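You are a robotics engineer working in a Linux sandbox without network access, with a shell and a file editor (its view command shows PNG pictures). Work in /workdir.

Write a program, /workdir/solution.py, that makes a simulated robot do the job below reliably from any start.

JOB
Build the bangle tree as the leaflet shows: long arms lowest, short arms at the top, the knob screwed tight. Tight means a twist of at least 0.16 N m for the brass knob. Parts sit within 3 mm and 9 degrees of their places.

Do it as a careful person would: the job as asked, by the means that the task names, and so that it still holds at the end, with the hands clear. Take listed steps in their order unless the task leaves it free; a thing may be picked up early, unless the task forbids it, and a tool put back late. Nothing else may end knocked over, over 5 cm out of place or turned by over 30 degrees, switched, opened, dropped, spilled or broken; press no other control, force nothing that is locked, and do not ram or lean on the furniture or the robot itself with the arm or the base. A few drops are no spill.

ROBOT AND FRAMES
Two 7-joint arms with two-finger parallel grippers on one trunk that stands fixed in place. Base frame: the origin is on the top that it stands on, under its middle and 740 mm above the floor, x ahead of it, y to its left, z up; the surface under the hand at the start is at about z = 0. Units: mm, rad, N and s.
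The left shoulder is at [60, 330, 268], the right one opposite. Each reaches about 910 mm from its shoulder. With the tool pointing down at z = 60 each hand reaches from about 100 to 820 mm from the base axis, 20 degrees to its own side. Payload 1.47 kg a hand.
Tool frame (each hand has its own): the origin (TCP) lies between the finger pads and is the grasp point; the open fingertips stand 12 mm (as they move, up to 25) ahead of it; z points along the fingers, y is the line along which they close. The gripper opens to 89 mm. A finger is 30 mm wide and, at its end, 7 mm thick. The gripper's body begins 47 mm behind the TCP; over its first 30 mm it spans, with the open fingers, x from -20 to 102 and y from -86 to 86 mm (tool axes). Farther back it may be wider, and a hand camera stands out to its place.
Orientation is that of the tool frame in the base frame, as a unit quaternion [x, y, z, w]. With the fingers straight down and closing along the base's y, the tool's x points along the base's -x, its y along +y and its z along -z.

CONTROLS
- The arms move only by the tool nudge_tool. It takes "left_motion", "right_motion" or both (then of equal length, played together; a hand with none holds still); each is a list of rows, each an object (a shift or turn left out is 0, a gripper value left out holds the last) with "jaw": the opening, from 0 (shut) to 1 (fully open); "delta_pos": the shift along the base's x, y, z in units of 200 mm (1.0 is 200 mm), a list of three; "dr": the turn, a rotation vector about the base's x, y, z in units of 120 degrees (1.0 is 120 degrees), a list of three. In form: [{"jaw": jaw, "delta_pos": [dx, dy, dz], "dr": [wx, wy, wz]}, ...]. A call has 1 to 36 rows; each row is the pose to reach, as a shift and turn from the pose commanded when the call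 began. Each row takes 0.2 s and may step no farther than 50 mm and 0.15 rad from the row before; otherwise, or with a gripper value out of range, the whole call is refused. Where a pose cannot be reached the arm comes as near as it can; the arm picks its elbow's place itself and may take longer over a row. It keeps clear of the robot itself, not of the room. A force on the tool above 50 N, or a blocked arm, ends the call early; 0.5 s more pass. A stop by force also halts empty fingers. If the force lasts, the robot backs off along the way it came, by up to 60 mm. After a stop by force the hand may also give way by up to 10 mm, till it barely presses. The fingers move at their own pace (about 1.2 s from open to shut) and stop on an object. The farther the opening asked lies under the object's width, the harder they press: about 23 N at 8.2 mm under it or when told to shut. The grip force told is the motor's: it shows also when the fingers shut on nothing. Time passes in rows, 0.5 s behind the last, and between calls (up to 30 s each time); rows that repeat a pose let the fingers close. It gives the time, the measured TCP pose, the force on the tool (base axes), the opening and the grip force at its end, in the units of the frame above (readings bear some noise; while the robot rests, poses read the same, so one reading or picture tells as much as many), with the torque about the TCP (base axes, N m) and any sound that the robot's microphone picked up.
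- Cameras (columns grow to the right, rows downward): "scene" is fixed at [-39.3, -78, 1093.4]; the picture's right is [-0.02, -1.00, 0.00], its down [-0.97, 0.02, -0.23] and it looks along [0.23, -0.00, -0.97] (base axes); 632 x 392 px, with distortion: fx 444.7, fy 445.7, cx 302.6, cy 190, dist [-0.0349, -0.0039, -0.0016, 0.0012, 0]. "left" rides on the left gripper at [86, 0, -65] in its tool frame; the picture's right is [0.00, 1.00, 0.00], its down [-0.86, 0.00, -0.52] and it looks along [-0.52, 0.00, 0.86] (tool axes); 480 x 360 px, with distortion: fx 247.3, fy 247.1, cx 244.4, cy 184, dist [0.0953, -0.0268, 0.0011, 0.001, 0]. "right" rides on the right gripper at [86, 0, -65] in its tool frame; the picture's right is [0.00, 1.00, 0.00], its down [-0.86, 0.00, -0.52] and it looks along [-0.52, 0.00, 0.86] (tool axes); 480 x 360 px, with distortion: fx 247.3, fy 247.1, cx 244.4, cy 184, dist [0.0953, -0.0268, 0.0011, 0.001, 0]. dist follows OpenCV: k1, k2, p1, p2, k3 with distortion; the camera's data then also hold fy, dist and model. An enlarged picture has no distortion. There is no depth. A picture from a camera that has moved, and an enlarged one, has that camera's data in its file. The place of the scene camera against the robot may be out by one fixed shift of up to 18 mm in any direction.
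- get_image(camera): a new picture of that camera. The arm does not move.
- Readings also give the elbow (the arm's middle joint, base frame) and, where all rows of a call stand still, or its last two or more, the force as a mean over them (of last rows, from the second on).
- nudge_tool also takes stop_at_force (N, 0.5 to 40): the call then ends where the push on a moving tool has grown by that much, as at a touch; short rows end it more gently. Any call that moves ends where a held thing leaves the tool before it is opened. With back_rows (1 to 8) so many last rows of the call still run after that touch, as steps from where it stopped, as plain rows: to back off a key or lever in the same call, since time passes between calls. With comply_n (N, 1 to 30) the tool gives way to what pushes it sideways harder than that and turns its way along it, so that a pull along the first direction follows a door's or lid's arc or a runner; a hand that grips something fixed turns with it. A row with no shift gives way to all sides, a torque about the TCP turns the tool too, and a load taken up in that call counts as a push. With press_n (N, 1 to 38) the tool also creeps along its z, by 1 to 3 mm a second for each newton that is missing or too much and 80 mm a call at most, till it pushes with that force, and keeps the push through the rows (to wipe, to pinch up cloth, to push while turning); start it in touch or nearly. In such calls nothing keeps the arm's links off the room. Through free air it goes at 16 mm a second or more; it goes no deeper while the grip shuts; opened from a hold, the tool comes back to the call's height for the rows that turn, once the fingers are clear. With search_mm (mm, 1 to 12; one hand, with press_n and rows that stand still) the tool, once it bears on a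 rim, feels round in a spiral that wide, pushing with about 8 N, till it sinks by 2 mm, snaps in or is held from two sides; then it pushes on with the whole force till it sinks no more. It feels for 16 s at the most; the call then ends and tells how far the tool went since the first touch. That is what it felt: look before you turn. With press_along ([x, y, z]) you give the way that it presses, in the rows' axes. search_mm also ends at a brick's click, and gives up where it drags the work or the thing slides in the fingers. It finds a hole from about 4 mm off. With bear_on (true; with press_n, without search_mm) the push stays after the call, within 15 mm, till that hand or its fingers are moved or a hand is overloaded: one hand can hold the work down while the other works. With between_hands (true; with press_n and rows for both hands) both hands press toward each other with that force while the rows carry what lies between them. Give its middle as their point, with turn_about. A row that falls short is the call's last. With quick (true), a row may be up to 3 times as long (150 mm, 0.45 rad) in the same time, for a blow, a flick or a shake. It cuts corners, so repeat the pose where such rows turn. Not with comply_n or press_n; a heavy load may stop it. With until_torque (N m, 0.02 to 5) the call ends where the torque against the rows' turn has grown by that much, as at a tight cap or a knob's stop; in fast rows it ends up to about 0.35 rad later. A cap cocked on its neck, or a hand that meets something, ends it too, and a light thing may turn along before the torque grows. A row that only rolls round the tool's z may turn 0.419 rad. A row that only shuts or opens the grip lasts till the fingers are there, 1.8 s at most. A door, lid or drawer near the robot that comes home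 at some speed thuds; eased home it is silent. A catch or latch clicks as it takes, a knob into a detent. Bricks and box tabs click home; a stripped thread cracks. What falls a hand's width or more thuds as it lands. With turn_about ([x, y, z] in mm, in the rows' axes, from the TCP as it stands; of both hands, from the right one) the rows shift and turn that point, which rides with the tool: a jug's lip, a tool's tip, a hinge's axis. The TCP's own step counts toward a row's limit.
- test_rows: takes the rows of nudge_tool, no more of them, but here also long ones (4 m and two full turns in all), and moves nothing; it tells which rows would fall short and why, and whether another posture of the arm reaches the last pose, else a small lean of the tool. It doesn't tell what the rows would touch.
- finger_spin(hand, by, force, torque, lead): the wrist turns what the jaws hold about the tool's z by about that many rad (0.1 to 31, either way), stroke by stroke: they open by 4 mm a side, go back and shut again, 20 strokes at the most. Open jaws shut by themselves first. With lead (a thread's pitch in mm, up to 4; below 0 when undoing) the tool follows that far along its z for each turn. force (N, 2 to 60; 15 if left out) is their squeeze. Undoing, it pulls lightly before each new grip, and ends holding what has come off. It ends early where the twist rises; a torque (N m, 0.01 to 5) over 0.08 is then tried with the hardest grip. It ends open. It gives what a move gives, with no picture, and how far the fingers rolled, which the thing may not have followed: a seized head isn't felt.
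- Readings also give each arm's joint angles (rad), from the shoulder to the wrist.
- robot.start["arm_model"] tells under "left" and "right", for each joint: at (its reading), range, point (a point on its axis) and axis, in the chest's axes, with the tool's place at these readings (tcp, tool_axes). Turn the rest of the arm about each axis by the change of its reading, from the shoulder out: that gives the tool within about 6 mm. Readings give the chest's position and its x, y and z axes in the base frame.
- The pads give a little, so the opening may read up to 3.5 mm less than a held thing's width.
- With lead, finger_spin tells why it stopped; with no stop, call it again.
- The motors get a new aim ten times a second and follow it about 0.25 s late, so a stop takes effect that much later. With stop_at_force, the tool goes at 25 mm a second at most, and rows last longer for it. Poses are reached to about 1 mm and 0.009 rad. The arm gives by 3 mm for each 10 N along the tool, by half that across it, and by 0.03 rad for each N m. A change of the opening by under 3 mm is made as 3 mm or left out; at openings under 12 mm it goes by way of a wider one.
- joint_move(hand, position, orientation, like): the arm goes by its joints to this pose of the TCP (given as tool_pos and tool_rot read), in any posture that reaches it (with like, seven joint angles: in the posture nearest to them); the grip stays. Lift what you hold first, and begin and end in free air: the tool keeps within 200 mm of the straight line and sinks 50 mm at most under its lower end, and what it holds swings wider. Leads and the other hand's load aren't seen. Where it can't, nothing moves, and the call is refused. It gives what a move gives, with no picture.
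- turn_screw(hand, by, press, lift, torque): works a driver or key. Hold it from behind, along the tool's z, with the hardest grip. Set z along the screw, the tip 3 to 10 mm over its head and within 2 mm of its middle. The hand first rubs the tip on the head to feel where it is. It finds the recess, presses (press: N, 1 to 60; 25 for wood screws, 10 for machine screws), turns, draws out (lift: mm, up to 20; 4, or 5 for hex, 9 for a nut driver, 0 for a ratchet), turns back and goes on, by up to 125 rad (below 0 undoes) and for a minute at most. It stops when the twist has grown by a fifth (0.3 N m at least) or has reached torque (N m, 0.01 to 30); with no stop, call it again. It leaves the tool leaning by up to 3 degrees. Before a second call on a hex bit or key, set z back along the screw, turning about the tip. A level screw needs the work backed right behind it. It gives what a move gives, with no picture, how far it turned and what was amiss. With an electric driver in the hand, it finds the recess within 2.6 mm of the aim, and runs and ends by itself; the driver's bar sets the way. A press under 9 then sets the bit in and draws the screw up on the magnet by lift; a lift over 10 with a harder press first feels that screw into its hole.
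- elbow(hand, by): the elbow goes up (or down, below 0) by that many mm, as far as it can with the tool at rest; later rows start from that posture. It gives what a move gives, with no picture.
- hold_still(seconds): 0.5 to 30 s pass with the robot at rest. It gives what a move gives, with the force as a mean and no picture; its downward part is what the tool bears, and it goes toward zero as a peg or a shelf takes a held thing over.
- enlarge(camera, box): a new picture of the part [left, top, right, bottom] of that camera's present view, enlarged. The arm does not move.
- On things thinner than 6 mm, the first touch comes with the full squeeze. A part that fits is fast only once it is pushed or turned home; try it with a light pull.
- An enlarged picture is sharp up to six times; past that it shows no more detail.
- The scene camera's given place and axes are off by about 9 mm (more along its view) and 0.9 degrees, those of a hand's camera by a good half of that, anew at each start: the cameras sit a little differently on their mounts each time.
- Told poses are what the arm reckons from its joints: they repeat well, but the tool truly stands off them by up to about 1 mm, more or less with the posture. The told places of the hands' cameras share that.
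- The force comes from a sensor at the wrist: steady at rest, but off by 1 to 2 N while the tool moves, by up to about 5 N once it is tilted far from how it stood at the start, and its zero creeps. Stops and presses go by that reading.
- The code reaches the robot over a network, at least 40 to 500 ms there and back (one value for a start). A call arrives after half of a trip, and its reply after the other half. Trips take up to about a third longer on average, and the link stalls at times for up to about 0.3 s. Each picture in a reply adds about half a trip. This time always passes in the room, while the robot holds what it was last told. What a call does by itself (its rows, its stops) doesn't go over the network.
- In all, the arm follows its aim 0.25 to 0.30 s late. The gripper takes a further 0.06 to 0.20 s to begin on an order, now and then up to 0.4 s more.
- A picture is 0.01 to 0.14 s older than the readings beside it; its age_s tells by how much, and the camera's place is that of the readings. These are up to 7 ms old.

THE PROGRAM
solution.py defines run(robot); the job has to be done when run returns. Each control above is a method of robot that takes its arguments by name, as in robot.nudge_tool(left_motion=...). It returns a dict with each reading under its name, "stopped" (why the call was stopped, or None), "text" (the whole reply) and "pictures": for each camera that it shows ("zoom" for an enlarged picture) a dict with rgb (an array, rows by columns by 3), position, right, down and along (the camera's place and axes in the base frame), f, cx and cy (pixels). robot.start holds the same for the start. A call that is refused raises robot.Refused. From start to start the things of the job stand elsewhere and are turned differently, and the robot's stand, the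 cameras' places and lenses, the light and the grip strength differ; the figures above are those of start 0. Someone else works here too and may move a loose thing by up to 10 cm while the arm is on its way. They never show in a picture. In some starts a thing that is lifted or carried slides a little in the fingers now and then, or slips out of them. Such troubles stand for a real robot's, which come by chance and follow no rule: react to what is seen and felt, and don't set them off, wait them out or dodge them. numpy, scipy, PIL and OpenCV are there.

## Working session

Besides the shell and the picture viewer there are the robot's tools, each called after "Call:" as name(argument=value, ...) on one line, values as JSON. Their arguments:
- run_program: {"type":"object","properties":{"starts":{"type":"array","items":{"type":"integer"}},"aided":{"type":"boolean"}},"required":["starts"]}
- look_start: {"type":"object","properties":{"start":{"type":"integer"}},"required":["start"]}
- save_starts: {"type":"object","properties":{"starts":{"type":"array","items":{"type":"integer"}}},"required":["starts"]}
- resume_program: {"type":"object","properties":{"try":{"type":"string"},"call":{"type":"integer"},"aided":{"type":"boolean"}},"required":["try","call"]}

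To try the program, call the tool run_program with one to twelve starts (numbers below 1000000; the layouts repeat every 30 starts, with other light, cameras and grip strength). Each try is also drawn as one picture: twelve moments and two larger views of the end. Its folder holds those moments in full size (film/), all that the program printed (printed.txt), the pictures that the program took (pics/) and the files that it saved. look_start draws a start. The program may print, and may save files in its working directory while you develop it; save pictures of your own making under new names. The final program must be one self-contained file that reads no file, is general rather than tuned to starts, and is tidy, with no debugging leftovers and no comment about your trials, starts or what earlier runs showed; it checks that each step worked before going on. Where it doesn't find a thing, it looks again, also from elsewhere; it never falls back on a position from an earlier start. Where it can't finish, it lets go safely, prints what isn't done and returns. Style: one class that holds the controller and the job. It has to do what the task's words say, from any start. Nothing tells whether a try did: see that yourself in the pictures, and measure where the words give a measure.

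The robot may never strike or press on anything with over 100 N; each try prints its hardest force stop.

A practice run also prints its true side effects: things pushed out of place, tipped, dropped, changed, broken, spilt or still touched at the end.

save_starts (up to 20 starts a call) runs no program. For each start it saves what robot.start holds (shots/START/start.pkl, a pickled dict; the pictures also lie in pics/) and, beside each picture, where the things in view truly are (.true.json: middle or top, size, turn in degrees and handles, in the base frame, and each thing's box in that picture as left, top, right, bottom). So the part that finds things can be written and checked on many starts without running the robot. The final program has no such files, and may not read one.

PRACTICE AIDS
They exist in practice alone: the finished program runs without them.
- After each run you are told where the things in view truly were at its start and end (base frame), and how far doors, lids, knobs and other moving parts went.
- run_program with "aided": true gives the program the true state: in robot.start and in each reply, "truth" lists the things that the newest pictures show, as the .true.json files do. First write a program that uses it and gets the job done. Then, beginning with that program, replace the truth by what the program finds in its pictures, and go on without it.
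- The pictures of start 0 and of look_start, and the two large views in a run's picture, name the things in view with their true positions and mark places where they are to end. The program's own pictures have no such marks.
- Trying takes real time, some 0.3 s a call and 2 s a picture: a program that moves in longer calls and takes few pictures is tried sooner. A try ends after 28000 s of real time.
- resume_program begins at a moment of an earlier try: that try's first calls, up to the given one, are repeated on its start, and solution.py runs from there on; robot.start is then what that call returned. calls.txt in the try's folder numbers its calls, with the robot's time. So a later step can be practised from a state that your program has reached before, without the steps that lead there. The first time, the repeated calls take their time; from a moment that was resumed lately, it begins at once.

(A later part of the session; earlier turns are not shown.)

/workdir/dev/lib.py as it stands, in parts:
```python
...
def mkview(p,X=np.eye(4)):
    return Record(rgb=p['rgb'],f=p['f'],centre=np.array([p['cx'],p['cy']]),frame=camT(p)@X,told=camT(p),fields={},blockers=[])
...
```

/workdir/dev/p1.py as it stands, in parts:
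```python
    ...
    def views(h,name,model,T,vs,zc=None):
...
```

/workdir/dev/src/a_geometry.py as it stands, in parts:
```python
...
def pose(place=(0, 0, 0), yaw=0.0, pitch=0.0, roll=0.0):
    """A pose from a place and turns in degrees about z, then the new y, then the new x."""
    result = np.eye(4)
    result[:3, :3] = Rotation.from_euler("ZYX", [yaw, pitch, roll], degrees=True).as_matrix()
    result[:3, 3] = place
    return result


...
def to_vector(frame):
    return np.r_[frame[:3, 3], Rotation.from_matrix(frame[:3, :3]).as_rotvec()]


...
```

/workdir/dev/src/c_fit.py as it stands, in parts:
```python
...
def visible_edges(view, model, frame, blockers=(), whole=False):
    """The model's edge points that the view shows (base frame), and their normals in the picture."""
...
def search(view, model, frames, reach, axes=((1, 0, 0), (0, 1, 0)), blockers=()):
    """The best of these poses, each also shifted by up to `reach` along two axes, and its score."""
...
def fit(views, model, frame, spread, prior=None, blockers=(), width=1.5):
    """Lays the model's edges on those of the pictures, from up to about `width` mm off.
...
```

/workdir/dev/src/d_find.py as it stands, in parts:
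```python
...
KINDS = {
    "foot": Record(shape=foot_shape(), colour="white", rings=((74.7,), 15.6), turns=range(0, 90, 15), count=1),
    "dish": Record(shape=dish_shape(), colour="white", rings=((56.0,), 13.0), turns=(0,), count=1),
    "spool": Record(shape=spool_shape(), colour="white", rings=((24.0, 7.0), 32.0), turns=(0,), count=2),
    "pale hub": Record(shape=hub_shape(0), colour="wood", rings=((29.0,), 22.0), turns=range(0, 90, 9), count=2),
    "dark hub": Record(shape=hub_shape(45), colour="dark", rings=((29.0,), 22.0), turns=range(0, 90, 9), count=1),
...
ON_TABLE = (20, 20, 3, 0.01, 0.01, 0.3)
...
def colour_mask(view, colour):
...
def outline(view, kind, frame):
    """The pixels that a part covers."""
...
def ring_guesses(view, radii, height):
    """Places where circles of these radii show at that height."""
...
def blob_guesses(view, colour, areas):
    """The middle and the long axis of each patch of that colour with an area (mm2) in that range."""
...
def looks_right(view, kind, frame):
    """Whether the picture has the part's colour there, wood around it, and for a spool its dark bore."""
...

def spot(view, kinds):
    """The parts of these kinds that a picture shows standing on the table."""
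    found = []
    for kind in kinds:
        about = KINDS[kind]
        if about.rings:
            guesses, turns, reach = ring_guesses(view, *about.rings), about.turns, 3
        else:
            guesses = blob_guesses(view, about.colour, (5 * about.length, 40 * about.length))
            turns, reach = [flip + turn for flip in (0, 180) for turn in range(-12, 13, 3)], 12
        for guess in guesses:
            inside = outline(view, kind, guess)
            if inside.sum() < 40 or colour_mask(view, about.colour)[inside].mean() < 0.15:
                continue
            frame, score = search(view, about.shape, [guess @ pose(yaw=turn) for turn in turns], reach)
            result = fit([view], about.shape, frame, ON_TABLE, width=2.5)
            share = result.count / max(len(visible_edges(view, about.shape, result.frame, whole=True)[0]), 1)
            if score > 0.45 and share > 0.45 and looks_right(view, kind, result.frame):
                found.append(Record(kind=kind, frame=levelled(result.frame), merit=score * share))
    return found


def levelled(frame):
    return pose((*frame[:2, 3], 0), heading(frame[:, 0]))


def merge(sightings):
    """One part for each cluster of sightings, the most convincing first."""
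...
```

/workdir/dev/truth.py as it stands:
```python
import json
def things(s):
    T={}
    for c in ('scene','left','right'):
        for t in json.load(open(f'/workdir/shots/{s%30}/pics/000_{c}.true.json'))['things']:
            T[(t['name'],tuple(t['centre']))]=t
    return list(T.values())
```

View /workdir/pics/leaf.png

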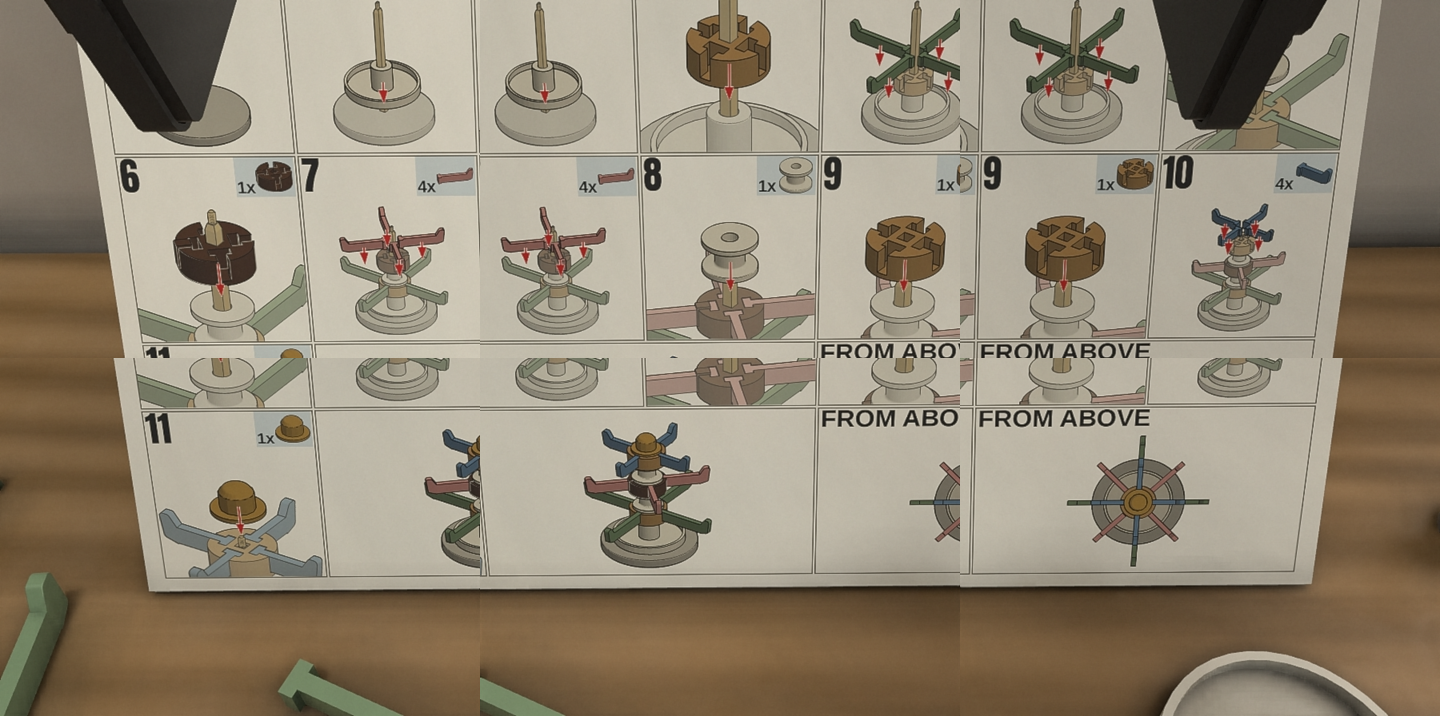

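View /workdir/pics/lay0.png

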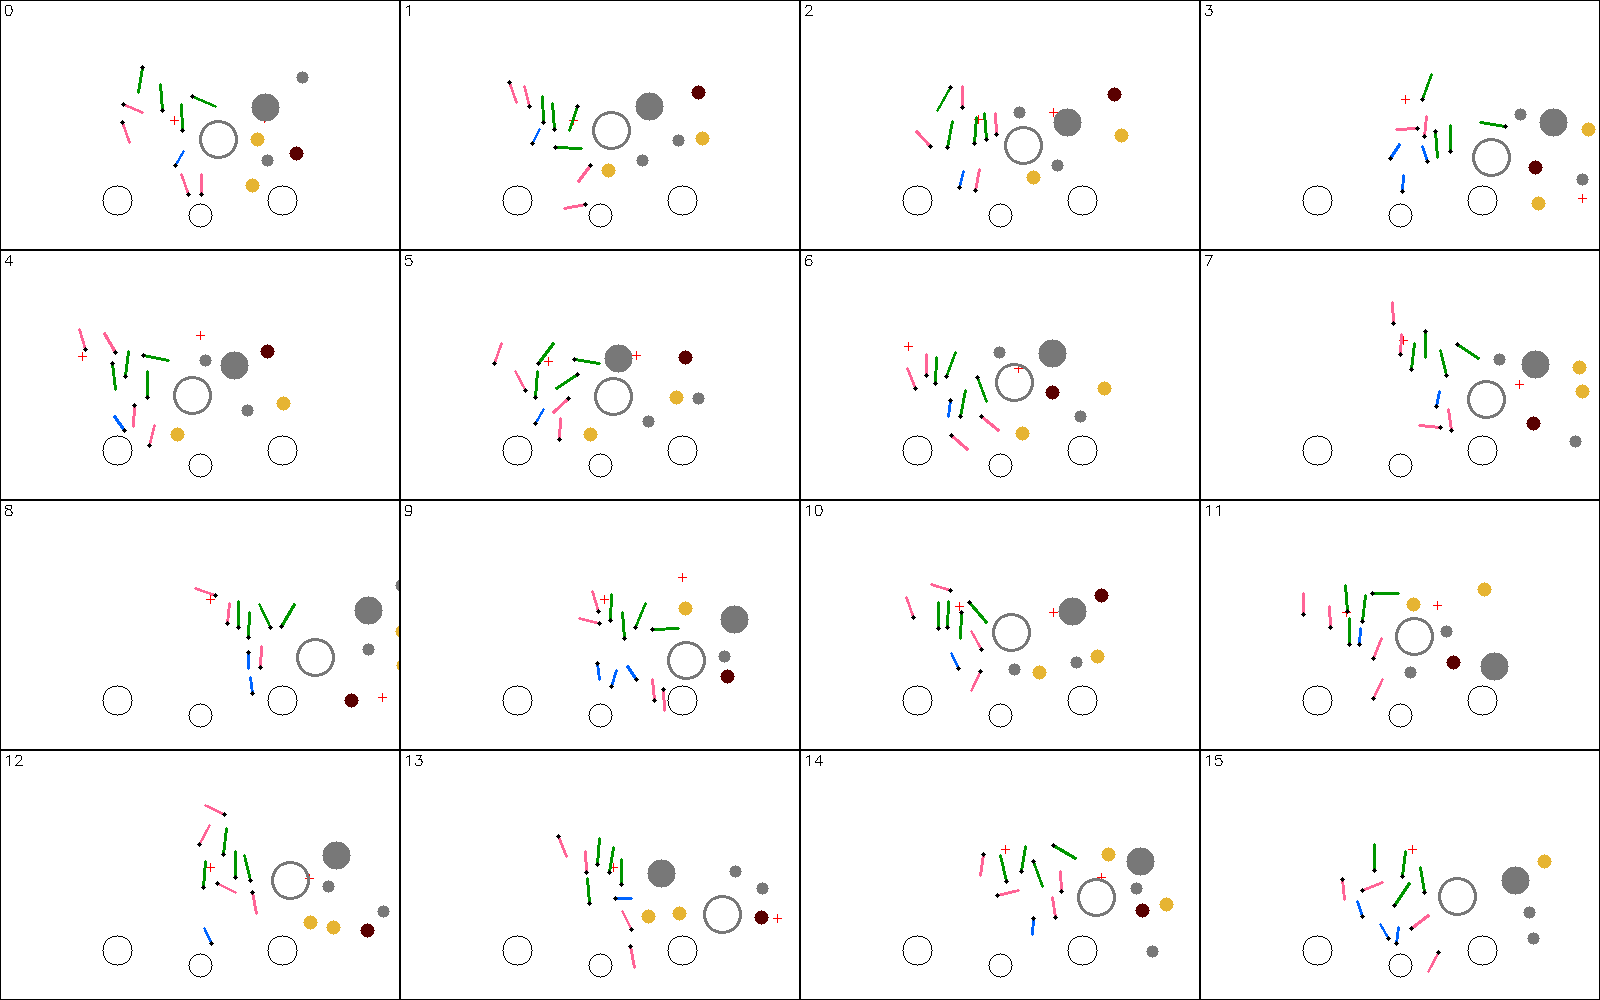

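View /workdir/pics/lay1.png

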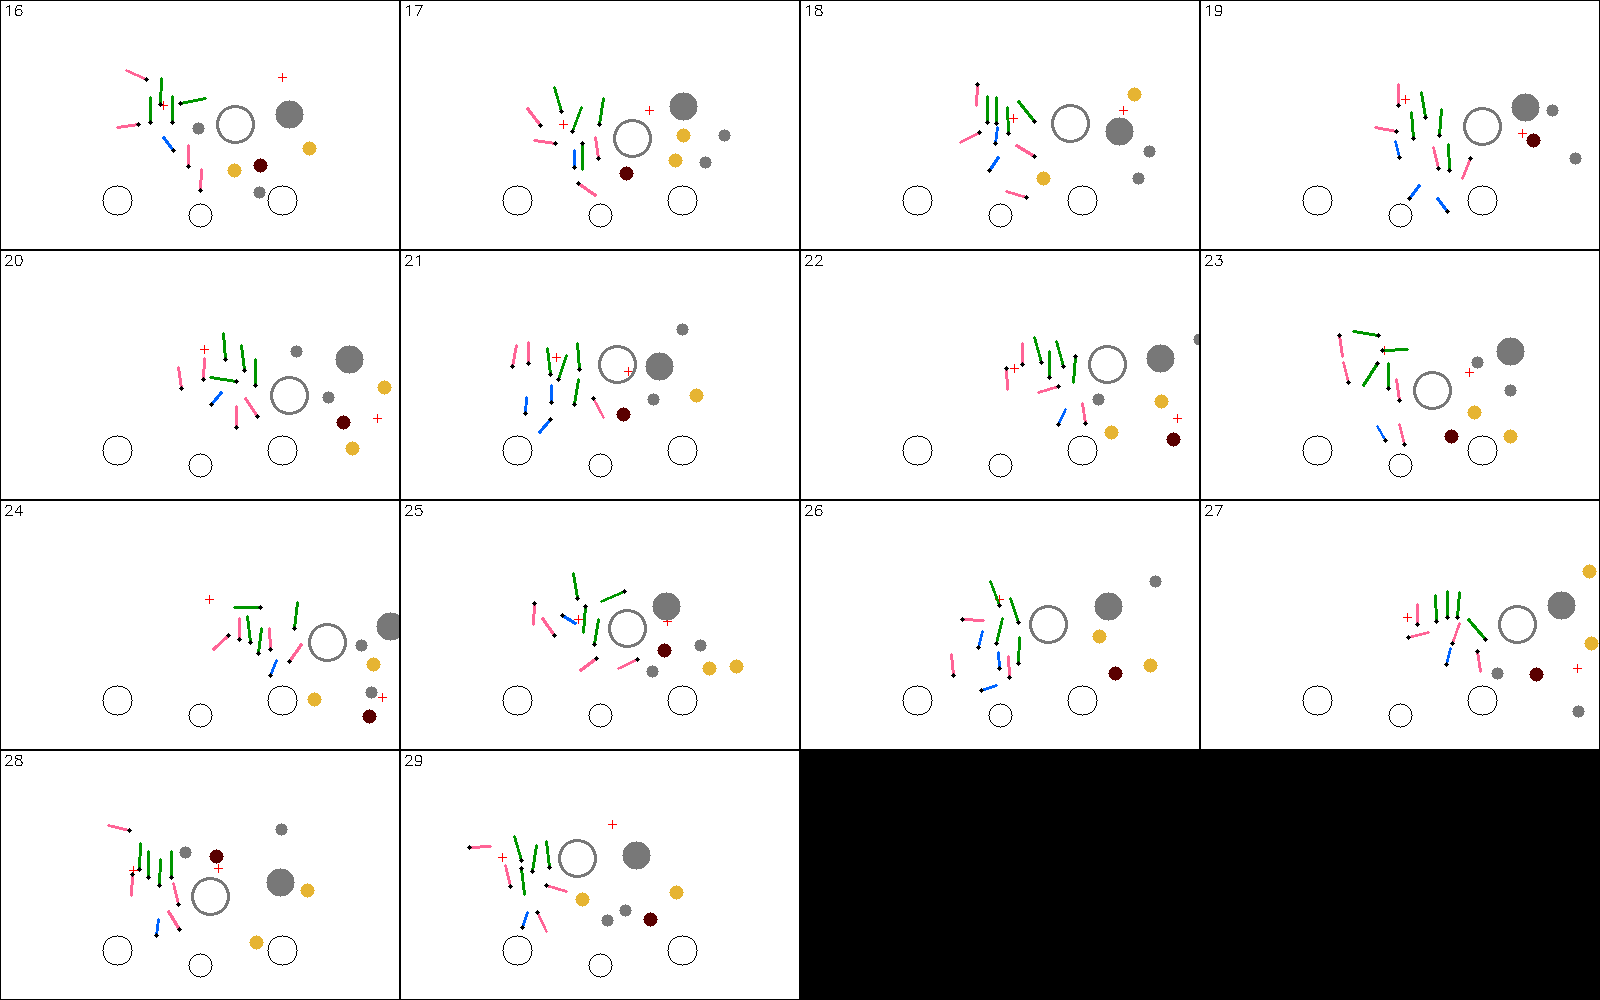

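```bash
cd /workdir; cat >> dev/src/d_find.py <<'EOF'
def adjoint(frame):
    """Turns a small motion in the axes of `frame` into the same motion in the axes that it is given in."""
    turn = frame[:3, :3]
    return np.block([[turn, np.cross(frame[:3, 3], turn.T).T], [np.zeros((3, 3)), turn]])


def calibrate(views, parts):
    """For each hand the correction of its camera's told pose that makes the views agree on the parts."""
    hands = sorted({view.hand for view in views})
    spreads = np.r_[[8, 8, 8, 0.015, 0.015, 0.015] * len(hands), [0.3, 0.3, 0.3, 6e-4, 6e-4, 6e-4] * len(views),
                    [30, 30, 0.2, 0.002, 0.002, 0.5] * len(parts)]
    slot = np.eye(len(spreads)).reshape(-1, 6, len(spreads))
    stiffness, pull = np.diag(spreads ** -2.0), np.zeros(len(spreads))
    for (i, view), (j, part) in product(enumerate(views, len(hands)), enumerate(parts, len(hands) + len(views))):
        seen = recognise(view, part.kind, [part.frame], 14)
        if seen:
            slopes = slot[j] - adjoint(inv(seen.frame) @ view.frame) @ (slot[hands.index(view.hand)] + slot[i])
            stiffness += slopes.T @ seen.information @ slopes
            pull += slopes.T @ seen.information @ to_vector(inv(part.frame) @ seen.frame)
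    return dict(zip(hands, map(from_vector, np.linalg.solve(stiffness, pull).reshape(-1, 6))))


EOF
python3 - <<'EOF'
import re
p='/workdir/dev/src/d_find.py'; s=open(p).read()
old=s[s.index("def spot(view, kinds):"):s.index("def levelled")]
new='''def recognise(view, kind, guesses, reach):
    """The fit of a part that stands on the table near one of these poses, or None if it isn't plainly there."""
    model = KINDS[kind].shape
    frame, score = search(view, model, guesses, reach)
    if score < 0.45:
        return None
    result = fit([view], model, frame, ON_TABLE, width=2.5)
    share = result.count / max(len(visible_edges(view, model, result.frame, whole=True)[0]), 1)
    result.merit = score * share
    return result if share > 0.45 and looks_right(view, kind, result.frame) else None


def spot(view, kinds):
    """The parts of these kinds that a picture shows standing on the table."""
    found = []
    for kind in kinds:
        about = KINDS[kind]
        if about.rings:
            guesses, turns, reach = ring_guesses(view, *about.rings), about.turns, 3
        else:
            guesses = blob_guesses(view, about.colour, (5 * about.length, 40 * about.length))
            turns, reach = [flip + turn for flip in (0, 180) for turn in range(-12, 13, 3)], 12
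        for guess in guesses:
            inside = outline(view, kind, guess)
            if inside.sum() >= 40 and colour_mask(view, about.colour)[inside].mean() > 0.15:
                seen = recognise(view, kind, [guess @ pose(yaw=turn) for turn in turns], reach)
                found += [Record(kind=kind, frame=levelled(seen.frame), merit=seen.merit)] if seen else []
    return found


'''
open(p,'w').write(s.replace(old,new))
EOF
cat > dev/t8.py <<'EOF'
from lib import *
from truth import things
nm={'marble foot':'foot','pin dish':'dish'}
for s in (0,4,7):
    V=[]
    for i,(h,q,o) in enumerate(pickle.load(open(f'runs/010_start{s}/views.pkl','rb'))):
        v=mkview(q); v.hand=h
        if s==0: print(i,h,v.frame[:3,3],v.frame[:3,2],v.f)
        if i not in(4,5,6): V.append(v)
    parts=merge([c for v in V for c in spot(v,KINDS)])
    X={h:np.eye(4) for h in('left','right')}
    for it in range(4):
        t=time.time(); D=calibrate(V,parts)
        for h in D: X[h]=X[h]@D[h]
        for v in V: v.frame=v.told@X[v.hand]
        for p in parts:
            r=fit(V,KINDS[p.kind].shape,p.frame,(20,20,.1,.001,.001,.3),width=4); p.frame=levelled(r.frame)
        E=[min([norm(np.array(t['centre'][:2])-p.frame[:2,3]) for p in parts]) for t in things(s)]
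        print(s,it,{h:to_vector(X[h])*[1,1,1,57.3,57.3,57.3] for h in X},round(time.time()-t,1),np.round(np.median(E),2),np.round(max(E),1))
EOF
cd /workdir; PYTHONPATH=dev python3 dev/t8.py
```

```text
Traceback (most recent call last):
  File "/workdir/dev/t8.py", line 1, in <module>
    from lib import *
  File "/workdir/dev/lib.py", line 3, in <module>
    for _f in sorted(glob.glob('/workdir/dev/src/*.py')): exec(compile(open(_f).read(),_f,'exec'))
                                                          ~~~~^^^^^^^^^^^^^^^^^^^^^^^^^^^^^^^^^^^^
  File "/workdir/dev/src/a_geometry.py", line 10, in <module>
    import cv2
ModuleNotFoundError: No module named 'cv2'
```

```bash
cd /workdir; echo $PYTHONPATH; python3 dev/t8.py
```

```text
0 right [ 329.9 -620.6  480.5] [ 0.05 -0.09 -0.99] 255.9
1 right [ 329.3 -400.4  479.9] [ 0.31 -0.18 -0.93] 255.9
2 right [ 329.2 -120.2  480.8] [ 0.1  -0.   -0.99] 255.9
3 right [ 299.8 -100.4  481. ] [ 0.51 -0.   -0.86] 255.9
4 right [ 299.8 -100.4  481. ] [ 0.51 -0.   -0.86] 511.8
5 right [ 299.8 -100.4  481. ] [ 0.51 -0.   -0.86] 511.8
6 scene [ -39.3  -78.  1093.4] [ 0.23 -0.   -0.97] 444.7
7 left [329.2 300.  479.8] [ 0.32  0.18 -0.93] 255.9
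8 left [329.3 100.8 480.4] [ 0.1  -0.   -0.99] 255.9
9 left [300.4 100.3 479.8] [ 0.52 -0.   -0.86] 255.9
0 0 {'left': array([  2.17,  -1.5 , -10.45,   0.16,  -0.4 ,  -0.38]), 'right': array([-1.06,  3.72, -5.47,  0.48, -0.59,  0.25])} 5.2 2.27 10.9
0 1 {'left': array([  2.64,  -0.55, -11.54,   0.31,  -0.4 ,  -0.37]), 'right': array([-2.21,  3.93, -6.83,  0.48, -0.59,  0.25])} 5.1 1.67 10.1
0 2 {'left': array([  2.89,  -0.86, -11.71,   0.28,  -0.42,  -0.37]), 'right': array([-2.37,  3.83, -7.  ,  0.49, -0.59,  0.26])} 5.2 1.69 9.9
0 3 {'left': array([  2.85,  -0.86, -11.75,   0.28,  -0.42,  -0.36]), 'right': array([-2.46,  3.86, -7.02,  0.49, -0.59,  0.27])} 5.1 1.64 9.9
4 0 {'left': array([ 0.42, -1.95,  8.81, -0.48,  0.42, -0.21]), 'right': array([ 0.96,  1.23,  1.04,  0.37, -0.03, -0.4 ])} 3.7 3.61 6.3
4 1 {'left': array([ 0.25, -2.19,  9.18, -0.57,  0.4 , -0.17]), 'right': array([ 0.5 ,  2.16,  1.94,  0.47,  0.01, -0.36])} 4.6 3.36 5.6
4 2 {'left': array([-0.5 , -2.07,  9.22, -0.58,  0.39, -0.13]), 'right': array([-0.12,  2.18,  2.03,  0.46, -0.  , -0.3 ])} 3.3 2.68 5.8
4 3 {'left': array([-0.86, -1.92,  9.3 , -0.58,  0.38, -0.1 ]), 'right': array([-0.5 ,  2.3 ,  2.16,  0.46,  0.01, -0.28])} 5.7 2.36 6.0
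7 0 {'left': array([ -9.51,   5.43, -12.52,   0.59,   0.26,   0.23]), 'right': array([-3.36, -0.62,  6.  ,  0.37,  0.08,  0.06])} 3.8 4.43 6.3
7 1 {'left': array([  4.03,  -2.36, -12.87,   0.21,  -0.13,  -0.77]), 'right': array([ 3.66, -0.58,  6.96,  0.71,  0.35, -0.72])} 3.7 4.63 6.9
7 2 {'left': array([  5.41,  -0.46, -10.68,   0.37,  -0.48,  -0.64]), 'right': array([ 2.89,  0.28,  7.17,  0.73,  0.33, -0.65])} 3.7 4.58 7.7
7 3 {'left': array([  6.66,  -1.13, -10.29,   0.4 ,  -0.55,  -0.67]), 'right': array([ 3.86,  0.69,  7.96,  0.9 ,  0.33, -0.79])} 3.9 5.12 7.7
```

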